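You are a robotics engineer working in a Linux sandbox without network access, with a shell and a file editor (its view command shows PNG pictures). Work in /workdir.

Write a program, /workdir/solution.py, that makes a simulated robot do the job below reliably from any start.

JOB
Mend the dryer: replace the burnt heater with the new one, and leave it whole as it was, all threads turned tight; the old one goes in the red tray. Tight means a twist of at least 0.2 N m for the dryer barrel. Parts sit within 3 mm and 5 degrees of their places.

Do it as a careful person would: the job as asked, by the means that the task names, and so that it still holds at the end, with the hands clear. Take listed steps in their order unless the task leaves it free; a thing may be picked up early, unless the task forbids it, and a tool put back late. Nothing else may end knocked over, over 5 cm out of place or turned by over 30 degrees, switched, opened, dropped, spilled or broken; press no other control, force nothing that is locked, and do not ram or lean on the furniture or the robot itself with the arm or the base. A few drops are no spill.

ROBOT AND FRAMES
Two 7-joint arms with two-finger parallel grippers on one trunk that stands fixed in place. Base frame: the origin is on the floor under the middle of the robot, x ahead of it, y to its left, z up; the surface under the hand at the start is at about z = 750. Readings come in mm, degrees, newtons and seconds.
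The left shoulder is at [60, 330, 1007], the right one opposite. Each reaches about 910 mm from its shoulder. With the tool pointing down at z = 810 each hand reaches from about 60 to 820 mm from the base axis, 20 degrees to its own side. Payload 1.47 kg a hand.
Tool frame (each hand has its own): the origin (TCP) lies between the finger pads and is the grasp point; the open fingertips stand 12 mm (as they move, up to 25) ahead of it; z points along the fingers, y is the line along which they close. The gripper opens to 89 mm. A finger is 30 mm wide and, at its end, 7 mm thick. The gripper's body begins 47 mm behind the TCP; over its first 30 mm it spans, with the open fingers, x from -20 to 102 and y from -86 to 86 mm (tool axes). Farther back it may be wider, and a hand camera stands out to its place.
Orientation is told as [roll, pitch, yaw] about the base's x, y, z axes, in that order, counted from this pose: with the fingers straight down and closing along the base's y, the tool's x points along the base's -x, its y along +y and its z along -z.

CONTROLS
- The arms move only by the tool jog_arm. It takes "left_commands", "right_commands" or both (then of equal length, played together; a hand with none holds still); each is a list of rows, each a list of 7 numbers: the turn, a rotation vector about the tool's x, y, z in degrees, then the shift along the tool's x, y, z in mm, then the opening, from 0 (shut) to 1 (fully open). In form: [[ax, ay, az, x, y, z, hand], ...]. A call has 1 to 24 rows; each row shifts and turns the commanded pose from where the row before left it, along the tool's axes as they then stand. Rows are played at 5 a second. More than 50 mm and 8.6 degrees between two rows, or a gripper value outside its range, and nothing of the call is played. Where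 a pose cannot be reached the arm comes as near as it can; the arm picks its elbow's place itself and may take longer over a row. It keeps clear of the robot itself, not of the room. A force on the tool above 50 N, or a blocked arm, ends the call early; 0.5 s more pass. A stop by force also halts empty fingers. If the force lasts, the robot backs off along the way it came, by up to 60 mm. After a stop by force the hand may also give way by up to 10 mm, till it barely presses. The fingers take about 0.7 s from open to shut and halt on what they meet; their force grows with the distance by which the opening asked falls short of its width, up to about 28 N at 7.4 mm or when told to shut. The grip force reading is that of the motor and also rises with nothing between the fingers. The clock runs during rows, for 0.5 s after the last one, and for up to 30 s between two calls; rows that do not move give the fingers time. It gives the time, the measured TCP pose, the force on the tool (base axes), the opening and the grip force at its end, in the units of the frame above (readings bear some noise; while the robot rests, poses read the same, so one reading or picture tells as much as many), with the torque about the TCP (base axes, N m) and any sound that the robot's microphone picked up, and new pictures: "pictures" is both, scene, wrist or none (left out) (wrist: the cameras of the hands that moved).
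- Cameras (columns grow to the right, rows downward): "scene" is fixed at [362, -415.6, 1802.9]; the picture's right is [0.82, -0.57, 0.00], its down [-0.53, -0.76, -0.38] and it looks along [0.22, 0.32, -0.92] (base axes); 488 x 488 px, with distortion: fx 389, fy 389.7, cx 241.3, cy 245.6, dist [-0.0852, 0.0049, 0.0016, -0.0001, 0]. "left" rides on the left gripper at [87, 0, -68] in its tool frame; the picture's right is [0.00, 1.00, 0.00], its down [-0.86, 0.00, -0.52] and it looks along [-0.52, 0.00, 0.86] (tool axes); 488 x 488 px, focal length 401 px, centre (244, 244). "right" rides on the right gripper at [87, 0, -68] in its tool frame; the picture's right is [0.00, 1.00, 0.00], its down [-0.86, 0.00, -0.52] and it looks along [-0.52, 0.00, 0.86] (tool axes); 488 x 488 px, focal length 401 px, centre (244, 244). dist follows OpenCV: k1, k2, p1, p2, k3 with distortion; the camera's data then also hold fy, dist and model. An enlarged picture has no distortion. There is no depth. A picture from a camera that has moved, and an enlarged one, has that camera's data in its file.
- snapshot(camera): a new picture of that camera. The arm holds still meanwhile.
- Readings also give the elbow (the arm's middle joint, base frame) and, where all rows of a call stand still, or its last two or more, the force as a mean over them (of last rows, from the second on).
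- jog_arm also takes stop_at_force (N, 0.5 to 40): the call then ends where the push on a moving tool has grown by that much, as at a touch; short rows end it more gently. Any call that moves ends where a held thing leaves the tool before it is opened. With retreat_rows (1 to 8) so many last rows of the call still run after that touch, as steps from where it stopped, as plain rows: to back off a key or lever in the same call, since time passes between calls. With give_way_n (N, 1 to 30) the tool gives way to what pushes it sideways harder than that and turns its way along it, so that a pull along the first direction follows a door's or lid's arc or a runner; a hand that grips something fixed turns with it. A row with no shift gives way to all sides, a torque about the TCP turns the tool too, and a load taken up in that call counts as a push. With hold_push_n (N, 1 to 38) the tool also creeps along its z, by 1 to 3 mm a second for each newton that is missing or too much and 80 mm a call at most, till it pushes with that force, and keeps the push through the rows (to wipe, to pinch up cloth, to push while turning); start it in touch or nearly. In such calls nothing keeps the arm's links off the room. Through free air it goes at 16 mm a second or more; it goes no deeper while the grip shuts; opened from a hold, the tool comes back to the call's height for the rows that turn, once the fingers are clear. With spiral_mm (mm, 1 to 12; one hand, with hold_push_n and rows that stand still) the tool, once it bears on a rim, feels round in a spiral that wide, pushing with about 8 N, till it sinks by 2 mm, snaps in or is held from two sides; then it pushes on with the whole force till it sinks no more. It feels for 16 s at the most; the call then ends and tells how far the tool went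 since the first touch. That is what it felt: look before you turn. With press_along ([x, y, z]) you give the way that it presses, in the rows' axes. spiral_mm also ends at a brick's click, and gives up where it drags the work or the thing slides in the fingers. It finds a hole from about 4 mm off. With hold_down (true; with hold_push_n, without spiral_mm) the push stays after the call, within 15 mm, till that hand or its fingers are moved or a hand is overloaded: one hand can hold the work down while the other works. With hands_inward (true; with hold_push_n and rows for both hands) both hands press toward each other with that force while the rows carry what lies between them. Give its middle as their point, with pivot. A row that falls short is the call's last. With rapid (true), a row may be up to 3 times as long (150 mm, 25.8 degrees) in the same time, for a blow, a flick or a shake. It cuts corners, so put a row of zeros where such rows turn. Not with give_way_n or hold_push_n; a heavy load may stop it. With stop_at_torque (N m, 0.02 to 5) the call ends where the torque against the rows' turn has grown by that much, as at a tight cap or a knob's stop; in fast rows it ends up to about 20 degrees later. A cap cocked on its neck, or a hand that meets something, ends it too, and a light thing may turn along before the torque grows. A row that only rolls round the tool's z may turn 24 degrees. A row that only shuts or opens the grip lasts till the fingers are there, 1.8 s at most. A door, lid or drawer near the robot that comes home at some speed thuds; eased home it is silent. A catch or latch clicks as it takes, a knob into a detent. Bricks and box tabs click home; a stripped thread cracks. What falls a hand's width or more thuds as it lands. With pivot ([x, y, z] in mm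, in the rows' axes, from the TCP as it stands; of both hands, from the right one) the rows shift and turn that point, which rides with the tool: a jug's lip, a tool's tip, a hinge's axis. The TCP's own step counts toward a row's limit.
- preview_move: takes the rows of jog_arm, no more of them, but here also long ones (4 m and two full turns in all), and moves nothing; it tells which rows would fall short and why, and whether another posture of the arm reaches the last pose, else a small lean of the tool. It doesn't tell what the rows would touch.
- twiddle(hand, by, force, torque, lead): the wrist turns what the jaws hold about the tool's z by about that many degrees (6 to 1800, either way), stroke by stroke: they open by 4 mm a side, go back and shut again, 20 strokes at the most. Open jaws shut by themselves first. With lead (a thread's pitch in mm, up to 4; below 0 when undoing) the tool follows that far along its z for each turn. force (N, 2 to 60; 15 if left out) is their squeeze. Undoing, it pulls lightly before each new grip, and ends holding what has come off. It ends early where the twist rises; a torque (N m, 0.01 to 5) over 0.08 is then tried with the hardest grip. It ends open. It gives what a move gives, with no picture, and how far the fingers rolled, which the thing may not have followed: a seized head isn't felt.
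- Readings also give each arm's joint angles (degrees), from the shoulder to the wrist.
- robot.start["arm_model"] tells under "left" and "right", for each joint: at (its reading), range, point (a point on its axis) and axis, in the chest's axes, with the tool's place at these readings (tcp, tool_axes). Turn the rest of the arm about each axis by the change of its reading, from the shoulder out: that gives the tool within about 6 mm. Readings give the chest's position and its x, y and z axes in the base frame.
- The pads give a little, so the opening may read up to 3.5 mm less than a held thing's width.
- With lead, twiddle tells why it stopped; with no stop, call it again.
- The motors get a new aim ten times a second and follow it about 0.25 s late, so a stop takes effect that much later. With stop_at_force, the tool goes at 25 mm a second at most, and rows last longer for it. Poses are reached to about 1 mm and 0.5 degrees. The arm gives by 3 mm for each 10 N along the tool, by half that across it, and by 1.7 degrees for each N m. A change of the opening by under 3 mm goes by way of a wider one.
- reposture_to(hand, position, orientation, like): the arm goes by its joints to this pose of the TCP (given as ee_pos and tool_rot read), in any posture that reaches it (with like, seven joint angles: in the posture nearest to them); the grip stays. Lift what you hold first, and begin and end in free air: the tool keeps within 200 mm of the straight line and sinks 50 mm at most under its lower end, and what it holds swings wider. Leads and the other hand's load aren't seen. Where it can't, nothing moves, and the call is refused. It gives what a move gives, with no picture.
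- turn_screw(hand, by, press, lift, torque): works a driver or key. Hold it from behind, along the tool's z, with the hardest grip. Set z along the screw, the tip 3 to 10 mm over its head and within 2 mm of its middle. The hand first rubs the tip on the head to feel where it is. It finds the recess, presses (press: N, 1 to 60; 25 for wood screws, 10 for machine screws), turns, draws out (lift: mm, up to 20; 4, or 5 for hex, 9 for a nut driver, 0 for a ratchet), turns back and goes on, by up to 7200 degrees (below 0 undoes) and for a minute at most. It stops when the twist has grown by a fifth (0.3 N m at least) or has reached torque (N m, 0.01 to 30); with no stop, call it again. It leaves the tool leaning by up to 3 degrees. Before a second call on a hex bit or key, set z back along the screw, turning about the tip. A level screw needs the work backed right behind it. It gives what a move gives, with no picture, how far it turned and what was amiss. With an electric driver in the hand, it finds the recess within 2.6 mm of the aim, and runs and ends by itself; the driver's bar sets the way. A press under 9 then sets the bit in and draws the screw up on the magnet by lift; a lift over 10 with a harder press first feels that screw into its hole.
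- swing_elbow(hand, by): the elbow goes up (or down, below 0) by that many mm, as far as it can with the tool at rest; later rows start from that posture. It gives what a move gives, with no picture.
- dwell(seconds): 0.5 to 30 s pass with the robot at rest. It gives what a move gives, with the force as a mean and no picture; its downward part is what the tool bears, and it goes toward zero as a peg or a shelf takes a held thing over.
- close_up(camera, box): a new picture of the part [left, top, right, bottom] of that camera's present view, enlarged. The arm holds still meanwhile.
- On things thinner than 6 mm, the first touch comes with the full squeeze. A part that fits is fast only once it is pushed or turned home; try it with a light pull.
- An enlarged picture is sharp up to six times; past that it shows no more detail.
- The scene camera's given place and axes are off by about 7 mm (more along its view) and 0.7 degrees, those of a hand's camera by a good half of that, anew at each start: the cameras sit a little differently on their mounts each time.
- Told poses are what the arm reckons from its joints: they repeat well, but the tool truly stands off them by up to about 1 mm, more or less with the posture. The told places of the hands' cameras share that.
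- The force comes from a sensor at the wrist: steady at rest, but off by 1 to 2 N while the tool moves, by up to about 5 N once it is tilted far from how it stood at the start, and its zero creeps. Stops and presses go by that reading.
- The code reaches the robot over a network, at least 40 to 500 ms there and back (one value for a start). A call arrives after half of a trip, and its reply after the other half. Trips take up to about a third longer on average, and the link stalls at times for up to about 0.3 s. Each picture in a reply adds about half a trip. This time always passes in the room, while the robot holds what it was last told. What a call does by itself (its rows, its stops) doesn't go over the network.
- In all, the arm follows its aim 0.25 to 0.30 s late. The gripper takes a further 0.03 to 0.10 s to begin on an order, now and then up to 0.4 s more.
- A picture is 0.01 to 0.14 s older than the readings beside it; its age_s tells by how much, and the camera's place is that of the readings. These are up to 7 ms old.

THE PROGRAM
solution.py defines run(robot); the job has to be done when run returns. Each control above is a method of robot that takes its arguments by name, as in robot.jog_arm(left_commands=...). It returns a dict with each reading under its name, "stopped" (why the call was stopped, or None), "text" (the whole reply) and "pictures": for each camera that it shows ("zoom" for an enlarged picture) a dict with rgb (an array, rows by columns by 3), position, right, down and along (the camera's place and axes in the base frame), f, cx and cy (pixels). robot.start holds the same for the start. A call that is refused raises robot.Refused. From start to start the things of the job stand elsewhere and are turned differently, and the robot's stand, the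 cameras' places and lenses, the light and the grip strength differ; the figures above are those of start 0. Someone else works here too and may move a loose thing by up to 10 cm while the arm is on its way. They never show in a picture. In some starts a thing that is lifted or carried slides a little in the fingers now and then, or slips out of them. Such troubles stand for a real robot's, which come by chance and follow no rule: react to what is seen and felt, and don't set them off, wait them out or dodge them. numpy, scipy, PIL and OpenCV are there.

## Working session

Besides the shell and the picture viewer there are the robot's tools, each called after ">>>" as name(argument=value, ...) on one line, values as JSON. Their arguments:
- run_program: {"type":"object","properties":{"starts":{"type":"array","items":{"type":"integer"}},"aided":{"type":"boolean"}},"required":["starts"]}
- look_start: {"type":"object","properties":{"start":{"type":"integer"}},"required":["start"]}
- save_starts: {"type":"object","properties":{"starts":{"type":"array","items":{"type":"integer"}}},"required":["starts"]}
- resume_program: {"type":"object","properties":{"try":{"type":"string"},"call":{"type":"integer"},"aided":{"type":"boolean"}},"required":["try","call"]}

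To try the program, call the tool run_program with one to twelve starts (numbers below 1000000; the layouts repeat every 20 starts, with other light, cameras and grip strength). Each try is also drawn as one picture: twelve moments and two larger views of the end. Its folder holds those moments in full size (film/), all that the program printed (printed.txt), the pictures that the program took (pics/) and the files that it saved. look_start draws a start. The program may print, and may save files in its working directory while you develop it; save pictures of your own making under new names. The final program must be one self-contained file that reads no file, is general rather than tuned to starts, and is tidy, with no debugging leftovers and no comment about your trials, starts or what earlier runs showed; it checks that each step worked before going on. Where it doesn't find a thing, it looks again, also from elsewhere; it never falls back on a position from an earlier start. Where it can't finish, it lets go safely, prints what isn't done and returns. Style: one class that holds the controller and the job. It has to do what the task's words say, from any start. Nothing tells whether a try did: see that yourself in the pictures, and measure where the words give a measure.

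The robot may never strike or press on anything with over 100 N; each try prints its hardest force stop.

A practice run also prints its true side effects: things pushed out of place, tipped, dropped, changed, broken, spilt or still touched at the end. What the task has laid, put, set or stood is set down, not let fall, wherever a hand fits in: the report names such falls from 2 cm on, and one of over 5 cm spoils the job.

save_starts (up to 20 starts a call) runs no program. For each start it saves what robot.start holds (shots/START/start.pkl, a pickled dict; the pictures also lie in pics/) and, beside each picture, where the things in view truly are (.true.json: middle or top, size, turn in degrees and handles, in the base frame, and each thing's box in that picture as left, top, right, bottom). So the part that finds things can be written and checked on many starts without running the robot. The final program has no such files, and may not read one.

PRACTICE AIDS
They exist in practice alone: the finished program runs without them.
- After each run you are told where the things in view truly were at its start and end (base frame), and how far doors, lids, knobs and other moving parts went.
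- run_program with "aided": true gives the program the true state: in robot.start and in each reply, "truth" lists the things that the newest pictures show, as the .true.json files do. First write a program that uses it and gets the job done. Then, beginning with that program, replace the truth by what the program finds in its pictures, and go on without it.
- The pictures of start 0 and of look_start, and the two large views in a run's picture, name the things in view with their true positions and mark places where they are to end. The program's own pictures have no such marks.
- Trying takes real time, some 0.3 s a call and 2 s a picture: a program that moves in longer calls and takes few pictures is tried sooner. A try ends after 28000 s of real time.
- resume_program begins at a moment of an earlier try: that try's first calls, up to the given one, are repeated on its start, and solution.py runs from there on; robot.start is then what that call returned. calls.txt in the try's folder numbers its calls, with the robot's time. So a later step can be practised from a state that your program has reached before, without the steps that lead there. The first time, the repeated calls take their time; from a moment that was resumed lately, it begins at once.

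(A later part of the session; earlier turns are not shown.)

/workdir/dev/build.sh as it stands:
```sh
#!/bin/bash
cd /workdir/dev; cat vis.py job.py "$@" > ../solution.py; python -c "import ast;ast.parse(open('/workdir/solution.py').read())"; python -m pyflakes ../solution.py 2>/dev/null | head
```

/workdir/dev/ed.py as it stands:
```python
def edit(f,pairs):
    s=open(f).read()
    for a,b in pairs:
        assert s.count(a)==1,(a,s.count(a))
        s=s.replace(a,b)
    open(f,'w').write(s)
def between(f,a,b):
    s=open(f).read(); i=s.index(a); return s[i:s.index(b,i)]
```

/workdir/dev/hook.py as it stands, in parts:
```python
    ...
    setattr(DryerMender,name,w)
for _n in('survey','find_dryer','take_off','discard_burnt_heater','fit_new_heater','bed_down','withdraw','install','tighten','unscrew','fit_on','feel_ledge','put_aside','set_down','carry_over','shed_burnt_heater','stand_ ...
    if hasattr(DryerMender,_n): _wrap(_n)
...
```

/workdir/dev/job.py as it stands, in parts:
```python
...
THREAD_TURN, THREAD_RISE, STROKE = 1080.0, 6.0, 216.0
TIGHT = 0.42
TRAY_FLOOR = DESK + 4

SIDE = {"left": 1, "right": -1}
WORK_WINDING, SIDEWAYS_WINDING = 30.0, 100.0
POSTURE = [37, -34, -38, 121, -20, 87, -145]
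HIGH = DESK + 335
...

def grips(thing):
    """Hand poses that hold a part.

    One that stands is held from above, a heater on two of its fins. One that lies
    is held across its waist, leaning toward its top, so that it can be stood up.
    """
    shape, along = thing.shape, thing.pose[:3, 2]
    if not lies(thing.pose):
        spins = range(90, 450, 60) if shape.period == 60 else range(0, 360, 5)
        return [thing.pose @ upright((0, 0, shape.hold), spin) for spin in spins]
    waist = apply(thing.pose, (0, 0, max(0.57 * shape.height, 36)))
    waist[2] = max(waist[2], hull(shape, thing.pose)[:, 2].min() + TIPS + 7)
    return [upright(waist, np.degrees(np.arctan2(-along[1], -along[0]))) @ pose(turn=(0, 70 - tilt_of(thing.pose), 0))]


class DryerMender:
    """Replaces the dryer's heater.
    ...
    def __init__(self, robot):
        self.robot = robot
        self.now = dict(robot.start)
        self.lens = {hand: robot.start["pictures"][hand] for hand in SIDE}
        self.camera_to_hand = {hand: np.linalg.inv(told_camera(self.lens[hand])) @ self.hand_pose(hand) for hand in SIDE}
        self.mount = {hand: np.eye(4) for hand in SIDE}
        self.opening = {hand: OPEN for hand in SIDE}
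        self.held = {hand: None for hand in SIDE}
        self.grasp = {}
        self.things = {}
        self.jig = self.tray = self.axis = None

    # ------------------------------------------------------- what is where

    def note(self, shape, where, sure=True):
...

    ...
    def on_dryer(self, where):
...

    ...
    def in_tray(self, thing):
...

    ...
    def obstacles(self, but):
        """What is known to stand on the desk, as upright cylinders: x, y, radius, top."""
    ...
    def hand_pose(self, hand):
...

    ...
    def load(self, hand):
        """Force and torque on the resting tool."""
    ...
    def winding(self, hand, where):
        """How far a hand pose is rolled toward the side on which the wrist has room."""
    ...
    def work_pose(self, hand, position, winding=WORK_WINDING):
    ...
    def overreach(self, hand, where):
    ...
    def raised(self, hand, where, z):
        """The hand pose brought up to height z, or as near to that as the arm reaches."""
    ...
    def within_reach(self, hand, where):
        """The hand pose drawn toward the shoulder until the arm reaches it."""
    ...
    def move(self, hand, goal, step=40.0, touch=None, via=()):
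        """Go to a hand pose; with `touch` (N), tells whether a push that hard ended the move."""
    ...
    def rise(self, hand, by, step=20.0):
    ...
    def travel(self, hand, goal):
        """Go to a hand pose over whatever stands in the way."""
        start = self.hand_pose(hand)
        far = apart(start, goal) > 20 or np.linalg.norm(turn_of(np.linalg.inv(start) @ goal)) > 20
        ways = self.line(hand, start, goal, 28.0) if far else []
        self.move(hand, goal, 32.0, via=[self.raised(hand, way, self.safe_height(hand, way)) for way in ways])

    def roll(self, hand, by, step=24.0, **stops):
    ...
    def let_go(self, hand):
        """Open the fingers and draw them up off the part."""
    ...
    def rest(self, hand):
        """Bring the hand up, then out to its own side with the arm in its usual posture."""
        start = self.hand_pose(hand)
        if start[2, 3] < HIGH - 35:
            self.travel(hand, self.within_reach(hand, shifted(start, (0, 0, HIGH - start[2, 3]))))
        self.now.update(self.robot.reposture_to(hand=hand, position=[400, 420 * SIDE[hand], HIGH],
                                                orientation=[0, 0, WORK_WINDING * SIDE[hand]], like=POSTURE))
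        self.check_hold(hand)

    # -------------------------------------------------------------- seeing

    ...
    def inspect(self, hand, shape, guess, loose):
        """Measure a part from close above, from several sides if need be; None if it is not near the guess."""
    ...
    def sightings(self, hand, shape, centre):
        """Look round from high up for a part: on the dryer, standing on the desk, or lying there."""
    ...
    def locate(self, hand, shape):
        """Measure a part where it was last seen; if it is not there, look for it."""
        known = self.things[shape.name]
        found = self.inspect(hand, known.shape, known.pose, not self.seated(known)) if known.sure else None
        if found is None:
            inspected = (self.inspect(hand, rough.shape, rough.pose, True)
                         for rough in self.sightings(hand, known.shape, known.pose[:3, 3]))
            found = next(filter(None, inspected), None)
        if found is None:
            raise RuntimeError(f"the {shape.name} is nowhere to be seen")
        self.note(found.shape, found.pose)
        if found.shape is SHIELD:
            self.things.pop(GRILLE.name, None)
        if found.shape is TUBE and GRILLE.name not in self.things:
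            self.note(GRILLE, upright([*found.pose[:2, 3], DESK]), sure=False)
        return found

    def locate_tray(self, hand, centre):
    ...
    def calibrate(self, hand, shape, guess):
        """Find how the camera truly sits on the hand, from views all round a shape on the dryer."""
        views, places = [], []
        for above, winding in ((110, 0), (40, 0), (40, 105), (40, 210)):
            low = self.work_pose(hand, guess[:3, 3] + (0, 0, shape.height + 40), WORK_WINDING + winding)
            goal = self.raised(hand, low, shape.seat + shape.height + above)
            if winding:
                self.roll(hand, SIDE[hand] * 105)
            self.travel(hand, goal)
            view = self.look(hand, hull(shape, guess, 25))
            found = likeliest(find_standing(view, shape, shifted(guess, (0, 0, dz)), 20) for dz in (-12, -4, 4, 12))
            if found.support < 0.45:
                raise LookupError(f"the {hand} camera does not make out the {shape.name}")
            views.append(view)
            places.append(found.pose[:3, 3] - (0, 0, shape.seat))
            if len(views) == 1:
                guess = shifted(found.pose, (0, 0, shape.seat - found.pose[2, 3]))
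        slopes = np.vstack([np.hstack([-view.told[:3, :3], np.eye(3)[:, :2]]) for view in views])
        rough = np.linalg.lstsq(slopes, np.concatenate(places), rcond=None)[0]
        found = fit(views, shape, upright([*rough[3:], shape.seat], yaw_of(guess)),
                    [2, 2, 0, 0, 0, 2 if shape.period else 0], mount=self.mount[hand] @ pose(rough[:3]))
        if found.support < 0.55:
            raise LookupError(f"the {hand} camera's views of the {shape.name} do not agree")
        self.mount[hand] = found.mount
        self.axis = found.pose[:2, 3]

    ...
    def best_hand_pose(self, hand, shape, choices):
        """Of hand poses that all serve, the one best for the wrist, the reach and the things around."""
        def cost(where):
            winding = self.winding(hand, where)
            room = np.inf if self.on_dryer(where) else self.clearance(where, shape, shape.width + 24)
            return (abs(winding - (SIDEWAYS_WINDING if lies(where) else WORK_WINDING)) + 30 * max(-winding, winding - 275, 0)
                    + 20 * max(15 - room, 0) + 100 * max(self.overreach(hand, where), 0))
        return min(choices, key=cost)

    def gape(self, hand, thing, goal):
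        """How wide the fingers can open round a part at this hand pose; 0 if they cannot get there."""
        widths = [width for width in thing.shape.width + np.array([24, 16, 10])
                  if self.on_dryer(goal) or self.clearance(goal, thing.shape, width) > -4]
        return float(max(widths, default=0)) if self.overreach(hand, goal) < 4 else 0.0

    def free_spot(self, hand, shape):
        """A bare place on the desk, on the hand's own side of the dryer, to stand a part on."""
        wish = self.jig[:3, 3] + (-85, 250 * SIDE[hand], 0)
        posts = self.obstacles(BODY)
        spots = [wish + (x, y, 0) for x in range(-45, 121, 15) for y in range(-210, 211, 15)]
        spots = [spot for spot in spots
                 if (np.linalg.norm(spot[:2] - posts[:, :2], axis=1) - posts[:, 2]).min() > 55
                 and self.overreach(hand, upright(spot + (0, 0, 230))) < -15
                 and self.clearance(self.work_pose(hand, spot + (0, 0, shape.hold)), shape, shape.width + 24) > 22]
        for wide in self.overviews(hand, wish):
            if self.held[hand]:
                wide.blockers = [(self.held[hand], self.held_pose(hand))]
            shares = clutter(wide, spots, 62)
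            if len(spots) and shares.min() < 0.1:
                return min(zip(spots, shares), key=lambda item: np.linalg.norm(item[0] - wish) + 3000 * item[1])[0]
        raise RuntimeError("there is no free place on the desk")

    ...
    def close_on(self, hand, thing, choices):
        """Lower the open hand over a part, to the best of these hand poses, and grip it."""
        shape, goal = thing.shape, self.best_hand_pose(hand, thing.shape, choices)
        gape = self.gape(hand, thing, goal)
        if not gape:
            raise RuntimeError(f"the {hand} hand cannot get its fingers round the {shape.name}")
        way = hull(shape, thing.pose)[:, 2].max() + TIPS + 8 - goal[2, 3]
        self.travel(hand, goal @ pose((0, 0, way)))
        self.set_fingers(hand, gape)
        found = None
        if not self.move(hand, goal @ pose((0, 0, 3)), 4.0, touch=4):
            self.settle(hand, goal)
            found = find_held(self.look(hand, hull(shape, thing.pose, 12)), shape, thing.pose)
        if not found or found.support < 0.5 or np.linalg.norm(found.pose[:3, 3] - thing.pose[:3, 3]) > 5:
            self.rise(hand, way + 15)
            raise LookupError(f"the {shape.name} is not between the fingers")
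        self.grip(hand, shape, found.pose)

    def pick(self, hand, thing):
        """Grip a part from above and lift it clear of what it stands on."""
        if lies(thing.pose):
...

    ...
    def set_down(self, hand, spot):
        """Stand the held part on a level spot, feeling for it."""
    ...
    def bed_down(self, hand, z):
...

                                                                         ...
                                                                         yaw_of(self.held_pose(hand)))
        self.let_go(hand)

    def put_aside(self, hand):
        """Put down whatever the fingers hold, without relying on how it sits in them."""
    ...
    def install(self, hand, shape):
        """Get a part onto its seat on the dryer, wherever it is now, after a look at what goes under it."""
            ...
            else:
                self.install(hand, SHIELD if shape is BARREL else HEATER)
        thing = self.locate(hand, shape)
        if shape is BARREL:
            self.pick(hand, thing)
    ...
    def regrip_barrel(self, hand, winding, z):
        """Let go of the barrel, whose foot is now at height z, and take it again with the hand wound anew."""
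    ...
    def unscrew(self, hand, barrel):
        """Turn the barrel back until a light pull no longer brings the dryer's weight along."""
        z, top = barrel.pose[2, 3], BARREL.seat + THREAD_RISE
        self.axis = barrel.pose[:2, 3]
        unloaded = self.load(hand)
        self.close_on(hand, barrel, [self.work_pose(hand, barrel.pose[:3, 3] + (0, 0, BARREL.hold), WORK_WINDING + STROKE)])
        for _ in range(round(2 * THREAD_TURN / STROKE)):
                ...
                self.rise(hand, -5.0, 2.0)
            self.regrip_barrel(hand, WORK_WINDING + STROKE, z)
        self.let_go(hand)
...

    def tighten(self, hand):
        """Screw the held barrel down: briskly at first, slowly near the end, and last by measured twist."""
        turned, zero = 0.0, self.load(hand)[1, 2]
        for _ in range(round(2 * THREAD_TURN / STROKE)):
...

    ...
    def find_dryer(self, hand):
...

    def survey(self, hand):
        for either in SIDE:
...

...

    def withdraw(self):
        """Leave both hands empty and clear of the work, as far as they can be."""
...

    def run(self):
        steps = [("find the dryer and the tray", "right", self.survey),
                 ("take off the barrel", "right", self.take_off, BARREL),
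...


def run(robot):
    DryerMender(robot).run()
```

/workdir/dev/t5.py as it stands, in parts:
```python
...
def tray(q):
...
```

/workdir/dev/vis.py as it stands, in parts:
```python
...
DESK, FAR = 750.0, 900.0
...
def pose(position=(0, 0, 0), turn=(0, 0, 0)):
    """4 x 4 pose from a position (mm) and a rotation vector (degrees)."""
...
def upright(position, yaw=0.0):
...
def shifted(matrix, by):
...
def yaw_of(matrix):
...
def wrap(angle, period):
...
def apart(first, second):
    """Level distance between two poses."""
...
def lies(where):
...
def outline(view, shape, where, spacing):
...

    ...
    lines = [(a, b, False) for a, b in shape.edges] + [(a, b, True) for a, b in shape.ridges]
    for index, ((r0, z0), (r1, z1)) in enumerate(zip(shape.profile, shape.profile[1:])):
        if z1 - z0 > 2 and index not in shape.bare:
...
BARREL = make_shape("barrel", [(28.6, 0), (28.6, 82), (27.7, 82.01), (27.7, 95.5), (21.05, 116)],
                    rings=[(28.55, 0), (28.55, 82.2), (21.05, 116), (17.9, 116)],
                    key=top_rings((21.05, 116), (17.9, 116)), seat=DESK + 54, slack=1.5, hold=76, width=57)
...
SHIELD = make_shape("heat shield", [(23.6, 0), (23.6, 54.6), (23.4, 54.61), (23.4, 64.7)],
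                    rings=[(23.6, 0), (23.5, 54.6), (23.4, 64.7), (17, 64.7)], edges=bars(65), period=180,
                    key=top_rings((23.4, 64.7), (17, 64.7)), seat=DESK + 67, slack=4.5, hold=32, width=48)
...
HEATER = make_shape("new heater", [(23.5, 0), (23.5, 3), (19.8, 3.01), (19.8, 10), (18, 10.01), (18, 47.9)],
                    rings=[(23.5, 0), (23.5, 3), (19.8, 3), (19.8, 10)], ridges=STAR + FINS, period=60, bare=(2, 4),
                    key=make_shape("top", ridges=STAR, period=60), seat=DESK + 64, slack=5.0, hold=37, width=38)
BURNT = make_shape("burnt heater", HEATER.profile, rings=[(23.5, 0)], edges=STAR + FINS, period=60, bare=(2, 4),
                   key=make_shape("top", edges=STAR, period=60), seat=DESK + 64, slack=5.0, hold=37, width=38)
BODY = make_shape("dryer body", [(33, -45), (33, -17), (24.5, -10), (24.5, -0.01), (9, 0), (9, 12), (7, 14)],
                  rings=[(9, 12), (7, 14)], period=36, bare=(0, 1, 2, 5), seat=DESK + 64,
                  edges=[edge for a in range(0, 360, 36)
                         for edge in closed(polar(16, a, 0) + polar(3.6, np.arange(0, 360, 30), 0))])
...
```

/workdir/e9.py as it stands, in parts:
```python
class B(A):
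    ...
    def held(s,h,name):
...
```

```bash
cd /workdir/dev; for s in 93 100; do awk '/> tighten/{f=1} f' ../runs/024_start$s/log.txt | grep "^ *\.[0-9]" | sed 's/STOP stopped.*/STOP/' | cut -c1-130 | tail -26 | head -22; echo; done; grep -h -i "crack\|click\|thud" ../runs/02[34]_start*/log.txt | sed 's/.*\[/[/' | sort | uniq -c | sort -rn | head
```

```text
  .239 t452 r n3 431.0 -33.5 882.5 | 0.1 0.0 114.0 F -0.1 0.9 0.5 M -0.13 -0.01 0.0 w 75.6 J7 102  
  .240 t455 r n9 431.5 -33.6 882.7 | 0.2 0.0 -29.6 F 0.0 0.6 0.8 M -0.09 -0.01 0.0 w 75.6 J7 -112  
  .241 t456 r n3 430.7 -33.8 882.6 | 0.2 0.0 -30.3 F -0.3 0.7 0.5 M -0.11 -0.04 0.0 w 75.6 J7 -112  
  .242 t458 r n3 430.7 -34.6 881.9 | 0.0 0.0 -30.4 F -0.9 0.2 0.9 M -0.13 -0.04 -0.01 w 56.8 J7 -112  
  .243 t459 r n3 430.7 -34.6 881.9 | 0.0 0.0 -30.4 F -1.1 0.1 3.0 M -0.14 -0.06 0.01 w 56.8 J7 -112  
  .244 t461 r n9 430.9 -34.1 880.6 | 0.3 -0.1 113.3 F -1.9 1.2 0.9 M -0.16 0.14 0.03 w 56.8 J7 103  
  .246 t464 r n3 431.3 -34.2 880.9 | 0.1 0.0 113.3 F -0.3 0.5 0.7 M -0.07 -0.04 0.0 w 75.2 J7 103  
  .247 t466 r n10 430.7 -33.9 880.6 | 0.2 -0.1 -29.6 F -0.1 0.1 1.1 M -0.03 -0.02 -0.01 w 75.2 J7 -113  
  .248 t468 r n3 431.5 -34.0 881.5 | 0.1 -0.1 -29.9 F 0.0 0.5 0.7 M -0.08 0.0 0.0 w 75.2 J7 -112  
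  .249 t470 r n3 431.6 -34.4 881.7 | -0.1 0.3 -29.9 F -0.6 -0.2 0.7 M -0.05 -0.07 0.01 w 56.4 J7 -113  
  .250 t471 r n3 431.5 -34.5 881.6 | -0.1 0.3 -29.9 F -1.1 -0.6 3.4 M -0.03 -0.06 0.01 w 56.4 J7 -113  
  .251 t473 r n7 431.0 -33.9 880.8 | 0.5 -0.3 164.1 F -2.8 -0.7 4.3 M -0.14 0.01 0.04 w 56.4 J7 52  
  .252 t476 r n13 430.9 -34.3 880.6 | 0.5 -0.1 129.3 F -2.3 0.3 1.5 M -0.16 -0.1 -0.16 w 56.4 J7 86 STOP
  .254 t478 r n1 430.7 -33.7 880.5 | 0.5 0.0 127.3 F -0.4 1.0 0.9 M -0.1 -0.09 0.24 w 56.4 J7 88  
  .256 t480 r n1 430.6 -33.8 880.5 | 0.4 0.0 124.1 F -0.3 0.6 0.8 M -0.07 -0.05 0.29 w 56.4 J7 92  
  .258 t482 r n1 430.5 -33.7 880.4 | 0.4 0.1 121.2 F -0.2 0.5 0.9 M -0.08 -0.05 0.33 w 56.4 J7 95  
  .260 t484 r n1 430.8 -33.5 880.5 | 0.6 0.1 118.5 F 0.2 1.2 0.6 M -0.15 -0.01 0.34 w 56.4 J7 97  
  .262 t485 r n1 430.7 -33.5 880.4 | 0.5 0.1 115.4 F -0.4 0.7 0.9 M -0.09 -0.07 0.35 w 56.4 J7 100  
  .264 t487 r n1 430.7 -33.7 880.4 | 0.4 0.0 113.3 F 0.3 1.9 1.0 M 0.06 -0.06 0.88 w 56.4 J7 102  
  .266 t490 r n3 430.8 -34.0 880.5 | 0.4 0.0 111.7 F -0.3 0.3 0.7 M -0.05 -0.05 0.0 w 74.9 J7 104  
  .267 t492 r n7 431.1 -33.8 965.6 | 0.4 0.0 111.7 F -0.4 0.6 0.7 M -0.08 -0.05 0.0 w 74.9 J7 106  
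   .268 t498 r n24 431.3 -33.7 970.7 | -0.4 0.0 -68.9 F -0.2 0.3 0.7 M -0.05 -0.05 0.0 w 74.9 J7 -73  

  .256 t497 r n10 479.5 14.8 883.0 | 0.2 0.0 -29.6 F -0.2 0.2 0.1 M -0.03 -0.04 0.0 w 74.4 J7 -115  
  .257 t499 r n3 480.6 14.0 881.8 | 0.2 0.0 -30.0 F 0.1 -0.3 -0.1 M 0.03 0.0 -0.01 w 74.4 J7 -114  
  .258 t500 r n3 480.7 14.2 882.1 | 0.2 0.0 -30.5 F 0.4 0.3 0.2 M -0.03 0.03 -0.01 w 56.8 J7 -114  
  .259 t502 r n3 480.7 14.2 882.0 | 0.1 0.0 -30.5 F 0.1 -0.1 2.1 M -0.04 0.06 -0.01 w 56.8 J7 -114  
  .260 t504 r n9 480.0 14.7 881.1 | -0.1 -0.1 113.7 F 0.0 2.2 -0.2 M 0.17 0.02 0.04 w 56.8 J7 89  
  .262 t507 r n3 480.5 13.9 880.8 | -0.1 -0.1 113.6 F 0.1 -0.1 -0.4 M 0.01 0.01 -0.01 w 75.2 J7 89  
  .263 t510 r n10 480.9 14.0 881.1 | 0.1 0.0 -29.6 F -0.2 -0.1 -0.6 M 0.03 -0.04 -0.01 w 75.2 J7 -115  
  .264 t511 r n3 479.5 14.5 880.8 | 0.0 0.0 -30.2 F 0.1 -0.1 -0.2 M 0.01 0.0 -0.01 w 75.2 J7 -114  
  .265 t513 r n3 479.6 14.5 880.9 | 0.0 0.0 -30.2 F 0.3 0.1 -0.1 M -0.01 0.04 -0.01 w 56.0 J7 -114  
  .266 t515 r n3 479.6 14.5 880.9 | 0.0 0.0 -30.2 F -0.1 -0.4 2.3 M -0.01 0.05 0.0 w 56.0 J7 -114  
  .267 t517 r n7 479.9 13.6 880.4 | -0.1 0.2 163.0 F 1.7 -0.1 0.5 M 0.0 -0.1 -0.01 w 56.0 J7 44  
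  .268 t520 r n13 479.8 13.9 880.2 | 0.0 0.3 132.3 F 1.1 -1.0 -0.5 M 0.06 -0.06 0.0 w 56.0 J7 72 STOP
  .270 t522 r n1 479.9 13.6 880.1 | 0.1 0.2 130.0 F 0.6 -0.9 0.0 M 0.01 0.04 0.19 w 56.0 J7 75  
  .272 t524 r n1 480.0 13.5 880.1 | 0.1 0.1 126.7 F 0.6 -0.9 -0.3 M 0.04 0.06 0.22 w 56.0 J7 78  
  .274 t526 r n1 479.9 13.5 880.1 | 0.0 0.2 123.8 F 1.0 -0.6 0.0 M -0.02 0.03 0.25 w 56.0 J7 80  
  .276 t528 r n1 480.0 13.4 880.1 | 0.0 0.1 121.0 F 1.1 -0.4 -0.3 M -0.03 0.05 0.31 w 56.0 J7 83  
  .278 t530 r n1 479.7 13.3 880.1 | -0.1 0.2 117.9 F 2.1 -1.2 -0.2 M -0.02 -0.04 0.34 w 56.0 J7 86  
  .280 t532 r n1 479.7 13.3 880.1 | -0.1 0.2 115.2 F 1.0 -0.5 -0.2 M -0.01 -0.01 0.33 w 56.0 J7 88  
  .282 t534 r n1 480.3 13.2 880.1 | -0.1 0.1 112.2 F 1.8 -0.7 -0.2 M 0.01 -0.02 0.43 w 56.0 J7 91  
  .284 t537 r n3 479.5 13.5 880.0 | -0.2 0.2 111.5 F 0.1 0.2 0.2 M -0.02 0.01 -0.01 w 74.9 J7 92  
  .285 t539 r n7 479.9 14.3 965.9 | 0.0 0.4 111.4 F 0.4 -0.1 -0.4 M 0.01 0.05 -0.01 w 74.9 J7 96  
   .286 t545 r n24 479.4 14.1 971.5 | 0.2 -0.1 -68.9 F 0.3 -0.2 -0.1 M 0.02 0.02 -0.01 w 74.9 J7 -76  
```

```bash
cd /workdir; ls shots | head -50 | tr '\n' ' '; ls shots/1 shots/1/pics; python - <<'E'
import json,glob,numpy as np
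R=[]
for s in range(20):
    T={}
    for f in glob.glob(f'/workdir/shots/{s}/**/*.true.json',recursive=True)+glob.glob(f'/workdir/shots/{s*1001}/**/*.true.json',recursive=True):
        j=json.load(open(f)); L=j['things'] if isinstance(j,dict) else j
        for t in L:
            if 'centre' in t: T[t['name']]=np.array(t['centre'])
    if 'dryer barrel' not in T: print(s,list(T)); continue
    D=T['dryer barrel'][:2]; H=T['new heater'][:2]; Y=T['red tray'][:2] if 'red tray' in T else np.zeros(2)
    d=lambda p,s: np.hypot(p[0]-60,p[1]-330*s)
    print(s,'D',D,'H-D',H-D,'T-D',Y-D,'| D r %.0f l %.0f | H l %.0f r %.0f | T r %.0f'%(d(D,-1),d(D,1),d(H,1),d(H,-1),d(Y,-1)))
E
```

```text
0 1 10 1001 10010 11 11011 12 12012 13 13013 14 14014 15 15015 16 16016 17 17017 18 18018 19 19019 2 2002 3 3003 4 4004 5 5005 6 6006 7 7007 8 8008 9 9009 901801 shots/1:
pics
start.pkl

shots/1/pics:
000_left.json
000_left.png
000_left.true.json
000_right.json
000_right.png
000_right.true.json
000_scene.json
000_scene.png
000_scene.true.json
0 D [480.  15.] H-D [ 27. 169.] T-D [  71. -255.] | D r 544 l 525 | H l 470 r 681 | T r 499
1 D [480. -85.] H-D [ 91. 231.] T-D [  68. -249.] | D r 486 l 590 | H l 543 r 698 | T r 488
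2 D [480. -35.] H-D [-62. 121.] T-D [  71. -263.] | D r 513 l 556 | H l 433 r 549 | T r 492
3 D [580. -35.] H-D [106. 155.] T-D [  72. -275.] | D r 598 l 635 | H l 660 r 771 | T r 592
4 D [430. -35.] H-D [ 49. 273.] T-D [  71. -252.] | D r 473 l 520 | H l 429 r 706 | T r 443
5 D [630.  15.] H-D [-57. 160.] T-D [  86. -256.] | D r 666 l 651 | H l 536 r 720 | T r 662
6 D [480.  65.] H-D [107. 181.] T-D [  69. -263.] | D r 577 l 497 | H l 534 r 781 | T r 507
7 D [530. -35.] H-D [-37. 141.] T-D [  56. -251.] | D r 555 l 595 | H l 488 r 614 | T r 528
8 D [480. -85.] H-D [ -1. 158.] T-D [-480.   85.] | D r 486 l 590 | H l 492 r 581 | T r 335
9 D [580.  15.] H-D [-58. 140.] T-D [-580.  -15.] | D r 624 l 608 | H l 494 r 670 | T r 335
10 D [480. -35.] H-D [ 18. 167.] T-D [  77. -272.] | D r 513 l 556 | H l 481 r 637 | T r 498
11 D [480.  15.] H-D [ -2. 158.] T-D [  53. -270.] | D r 544 l 525 | H l 447 r 654 | T r 479
12 D [430. 115.] H-D [105. 359.] T-D [  73. -259.] | D r 579 l 428 | H l 496 r 934 | T r 480
13 D [430. -35.] H-D [144. 290.] T-D [  63. -261.] | D r 473 l 520 | H l 519 r 779 | T r 434
14 D [580. -35.] H-D [-15. 295.] T-D [-580.   35.] | D r 598 l 635 | H l 510 r 777 | T r 335
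15 D [480.  15.] H-D [-35. 107.] T-D [  82. -251.] | D r 544 l 525 | H l 438 r 594 | T r 511
16 D [630. -35.] H-D [ 73. 286.] T-D [-630.   35.] | D r 642 l 677 | H l 648 r 867 | T r 335
17 D [580. -35.] H-D [118. 114.] T-D [  74. -260.] | D r 598 l 635 | H l 686 r 758 | T r 595
18 D [430. -35.] H-D [ 55. 312.] T-D [  64. -271.] | D r 473 l 520 | H l 428 r 741 | T r 435
19 D [530.  65.] H-D [102. 264.] T-D [  70. -267.] | D r 614 l 540 | H l 572 r 873 | T r 555
```

```bash
cd /workdir/dev; cp job.py job_v4.py; cp vis.py vis_v4.py; python - <<'E'
from ed import *
edit('job.py',[
('SIDE = {"left": 1, "right": -1}\n','SIDE = {"left": 1, "right": -1}\nOTHER = {"left": "right", "right": "left"}\n'),
('''def grips(thing):''','''def stroke_start(hand, way):
    """The winding from which the wrist has room for a stroke anticlockwise (way 1) or clockwise (-1)."""
    return WORK_WINDING + STROKE * (SIDE[hand] != way)


def grips(thing):'''),
("        self.things = {}\n        self.jig = self.tray = self.axis = None\n","        self.things = {}\n        self.snags = []\n        self.jig = self.tray = self.axis = self.at_work = None\n"),
('''        """Go to a hand pose over whatever stands in the way."""
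''','''        """Go to a hand pose over whatever stands in the way, once the other hand has made room."""
        if self.at_work == OTHER[hand]:
            self.rest(self.at_work)
        self.at_work = hand
'''),
('''like=POSTURE))
''','''like=POSTURE))
        if self.at_work == hand:
            self.at_work = None
'''),
('''if it is not there, look for it."""''','''if it is not there, look for it with either hand."""'''),
('''            inspected = (self.inspect(hand, rough.shape, rough.pose, True)
                         for rough in self.sightings(hand, known.shape, known.pose[:3, 3]))
''','''            inspected = (self.inspect(either, rough.shape, rough.pose, True) for either in (hand, OTHER[hand])
                         for rough in self.sightings(either, known.shape, known.pose[:3, 3]))
'''),
('''            goal = self.raised(hand, low, shape.seat + shape.height + above)
''','''            goal = self.raised(hand, self.within_reach(hand, low), shape.seat + shape.height + above)
'''),
('''            return (abs(winding - (SIDEWAYS''','''            snags = sum(apart(where, snag) < 15 and abs(wrap(yaw_of(where) - yaw_of(snag), 180)) < 25 for snag in self.snags)
            return (abs(winding - (SIDEWAYS'''),
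("+ 20 * max(15 - room, 0) + 100 * max(self.overreach(hand, where), 0))","+ 20 * max(15 - room, 0) + 100 * max(self.overreach(hand, where), 0) + 150 * snags)"),
("the one best for the wrist, the reach and the things around.","the one best for the wrist, the reach and the things seen or felt around."),
(between('job.py',"        return float(max(widths, default=0))","        posts = self.obstacles(BODY)"),
'''        return float(max(widths, default=0)) if self.overreach(hand, shifted(goal, (0, 0, 40))) < 2 else 0.0

    def can_take(self, hand, thing):
        return self.gape(hand, thing, self.best_hand_pose(hand, thing.shape, grips(thing))) > 0

    def hand_for(self, shape):
        """The hand that works on the dryer with a part: the one on whose side it is kept, if that reaches."""
        usual, z = ("left", HEATER.seat + 85) if shape is HEATER else ("right", BARREL.seat + 180)
        return min((usual, OTHER[usual]), key=lambda hand: max(self.overreach(hand, upright([*self.jig[:2, 3], z])), 0))

    def free_spot(self, hand, shape, shared=False):
        """A bare place on the desk to stand a part on: on the hand's own side, or else where both hands reach."""
        wish = np.array([self.jig[0, 3] - 85, 0 if shared else self.jig[1, 3] + 250 * SIDE[hand], DESK])
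'''),
("                 and self.overreach(hand, upright(spot + (0, 0, 230))) < -15\n",
 "                 and all(self.overreach(user, upright(spot + (0, 0, 230))) < -15 for user in (SIDE if shared else [hand]))\n"),
('''        if not self.move(hand, goal @ pose((0, 0, 3)), 4.0, touch=4):
            self.settle''','''        if self.move(hand, goal @ pose((0, 0, 3)), 4.0, touch=4):
            self.snags.append(goal)
        else:
            self.settle'''),
('''    def pick(self, hand, thing):''','''    def fetch(self, hand, shape):
        """Measure a part for a hand; if only the other hand can take it, that first stands it where both reach."""
        other, thing = OTHER[hand], self.things[shape.name]
        if self.can_take(hand, thing) or not self.can_take(other, thing):
            thing = self.locate(hand, shape)
        if not self.can_take(hand, thing) and self.can_take(other, thing):
            spot = self.free_spot(other, shape, shared=True)
            self.pick(other, self.locate(other, shape))
            self.set_down(other, spot)
            thing = self.locate(hand, shape)
        return thing

    def pick(self, hand, thing):'''),
('''                self.install(hand, SHIELD if shape is BARREL else HEATER)
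        thing = self.locate(hand, shape)
''','''                self.install(hand, SHIELD if shape is BARREL else HEATER)
        thing = self.fetch(hand, shape)
'''),
("self.work_pose(hand, barrel.pose[:3, 3] + (0, 0, BARREL.hold), WORK_WINDING + STROKE)]","self.work_pose(hand, barrel.pose[:3, 3] + (0, 0, BARREL.hold), winding)]"),
("        z, top = barrel.pose[2, 3], BARREL.seat + THREAD_RISE\n","        z, top, winding = barrel.pose[2, 3], BARREL.seat + THREAD_RISE, stroke_start(hand, 1)\n"),
("self.regrip_barrel(hand, WORK_WINDING + STROKE, z)","self.regrip_barrel(hand, winding, z)"),
(between('job.py',"        turned, zero = 0.0, self.load","        self.let_go(hand)\n        raise LookupError(\"the barrel does not tighten"),
'''        turned, zero, winding = 0.0, self.load(hand)[1, 2], stroke_start(hand, -1)

        def stroke_so_far():
            return SIDE[hand] * (winding - self.winding(hand, self.hand_pose(hand)))

        for _ in range(round(2 * THREAD_TURN / STROKE)):
            if abs(stroke_so_far()) > 15:
                self.regrip_barrel(hand, winding, BARREL.seat + THREAD_RISE * max(1 - turned / THREAD_TURN, 0))
            self.rise(hand, -1.2)
            brisk = float(np.clip(THREAD_TURN - 50 - turned, 0, STROKE))
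            felt = brisk > 0 and self.roll(hand, -brisk, stop_at_torque=0.15)
            felt = felt or (brisk < STROKE and self.roll(hand, brisk - STROKE, 4.0, stop_at_torque=0.15))
            felt = felt or self.load(hand)[1, 2] - zero > 0.08
            while felt and stroke_so_far() < STROKE + 25:
                self.roll(hand, -2.0)
                if self.load(hand)[1, 2] - zero > TIGHT:
                    return self.let_go(hand)
            turned += stroke_so_far()
'''),
(between('job.py',"    def survey(self, hand):","    def withdraw(self):"),
'''    def survey(self):
        """Find the dryer, the tray on its right and the new heater on its left, and calibrate both cameras."""
        for hand in SIDE:
            self.rest(hand)
        barrel, plate = self.find_dryer("right")
        self.note(BARREL, barrel.pose)
        self.calibrate("right", BARREL, upright([*barrel.pose[:2, 3], BARREL.seat]))
        self.jig = upright([*self.axis, DESK], yaw_of(plate.pose))
        for shape in (BODY, BURNT, SHIELD, BARREL):
            self.note(shape, upright([*self.axis, shape.seat], yaw_of(self.jig)))
        self.locate_tray("right", self.axis + (40, -250))
        self.calibrate("left", BARREL, self.things[BARREL.name].pose)
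        self.note(HEATER, upright([*(self.axis + (40, 250)), DESK]), sure=False)
        self.locate("left", HEATER)

    def take_off(self, shape):
        """Get a part off the dryer and stand it on the desk."""
        hand, known = self.hand_for(shape), self.things[shape.name]
        spot = self.free_spot(hand, shape) if known.sure and self.on_dryer(known.pose) else None
        thing = self.fetch(hand, shape)
        if apart(thing.pose, self.jig) < 150 or lies(thing.pose):
            spot = self.free_spot(hand, shape) if spot is None else spot
            self.pick(hand, thing)
            self.set_down(hand, spot)

    def discard_burnt_heater(self, hand):
        self.locate_tray(hand, self.tray[:2, 3])
        thing = self.fetch(hand, BURNT)
        if self.can_take(hand, thing) or not self.in_tray(thing):
            self.pick(hand, thing)
            self.set_down(hand, self.tray[:3, 3] + (0, 0, TRAY_FLOOR - DESK))
            self.locate_tray(hand, self.tray[:2, 3])
            if not self.in_tray(self.locate(hand, BURNT)):
                raise LookupError("the burnt heater is not in the tray")

    def put_on(self, shape):
        self.install(self.hand_for(shape), shape)

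    def clear(self, hand):
        if self.held[hand]:
            self.put_aside(hand)
        self.rest(hand)

    def attempt(self, step, *arguments):
        """Do a step, anew with empty hands each time that a thing was not where it should be."""
        for failures in range(5):
            try:
                for hand in SIDE if failures else ():
                    self.clear(hand)
                return step(*arguments)
            except LookupError:
                if failures == 4:
                    raise

'''),
(between('job.py',"        steps = [(\"find the dryer","        for index, "),
'''        steps = [("find the dryer, the red tray and the new heater", self.survey),
                 ("take off the barrel", self.take_off, BARREL),
                 ("take off the heat shield", self.take_off, SHIELD),
                 ("put the burnt heater in the red tray", self.discard_burnt_heater, "right"),
                 ("fit the new heater", self.put_on, HEATER),
                 ("refit the heat shield and its grille", self.put_on, SHIELD),
                 ("screw the barrel on tight", self.put_on, BARREL)]
'''),
])
edit('hook.py',[
("'fit_new_heater','bed_down'","'put_on','fetch','bed_down'"),
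("def run(robot):","""# reach tests: start = 800000 + 1000*code + layout ; code 1: right arm short, 2: left arm short; 20*k in the hundreds
if 800000<=_START<900000:
    _ov=DryerMender.overreach; _short={1:'right',2:'left'}[(_START-800000)//1000]
    def _span(self,hand,where,_s=DryerMender.arm_span):
        s=_s(self,hand,where)
        if hand==_short and self.jig is not None:
            j=_s(self,hand,self.jig); k=722/np.hypot(j[0],j[1]); s=s*[k,k,1]
        return s
    DryerMender.arm_span=_span
def run(robot):"""),
])
E
./build.sh hook.py; grep -n "def shed_burnt" -A10 job.py; grep -n "def sightings" -A14 job.py
```

```text
524:    def shed_burnt_heater(self, hand):
525-        """Raise the shield a little and rock it until the heater, which may come along, is back on its seat."""
526-        heater = self.things[BURNT.name].pose
527-        self.rise(hand, 8.0, 2.0)
528-        for turn in (4, -8, 8, -8, 8, -4):
529-            if flange_is_down(self.look(hand, hull(BURNT, heater, 15)), heater[:3, 3]):
530-                return
531-            self.roll(hand, turn, 2.0)
532-
533-    def carry_over(self, hand, targets, above=0.0):
534-        """Bring the held part well over the best of these poses, all at one place; gives that pose."""
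330:    def sightings(self, hand, shape, centre):
331-        """Look round from high up for a part: on the dryer, standing on the desk, or lying there."""
332-        others = [middle_of(thing.shape, thing.pose) for name, thing in self.things.items() if name != shape.name]
333-        for wide in self.overviews(hand, centre):
334-            below = max(hull(thing.shape, thing.pose)[:, 2].max() for name, thing in self.things.items()
335-                        if name != shape.name and self.on_dryer(thing.pose))
336-            perches = [upright([*self.axis, z]) for z in np.arange(shape.seat, below + 6, 6)]
337-            fits = [self.make_out(hand, shape, perches, 24, False)] if in_sight(wide, hull(shape, perches[0])).all() else []
338-            for attitude in [upright((0, 0, DESK + 3))] + [lying(shape)] * (shape is not GRILLE):
339-                if likeliest(fits).support < 0.7:
340-                    fits += [self.make_out(hand, shape, [where], 30, True) for where in rough_poses(wide, shape, attitude)
341-                             if np.linalg.norm(others - middle_of(shape, where), axis=1).min() > 25]
342-            yield from sorted((found for found in fits if found.support > 0.55), key=lambda found: -found.support)[:2]
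343-
344-    def locate(self, hand, shape):
```

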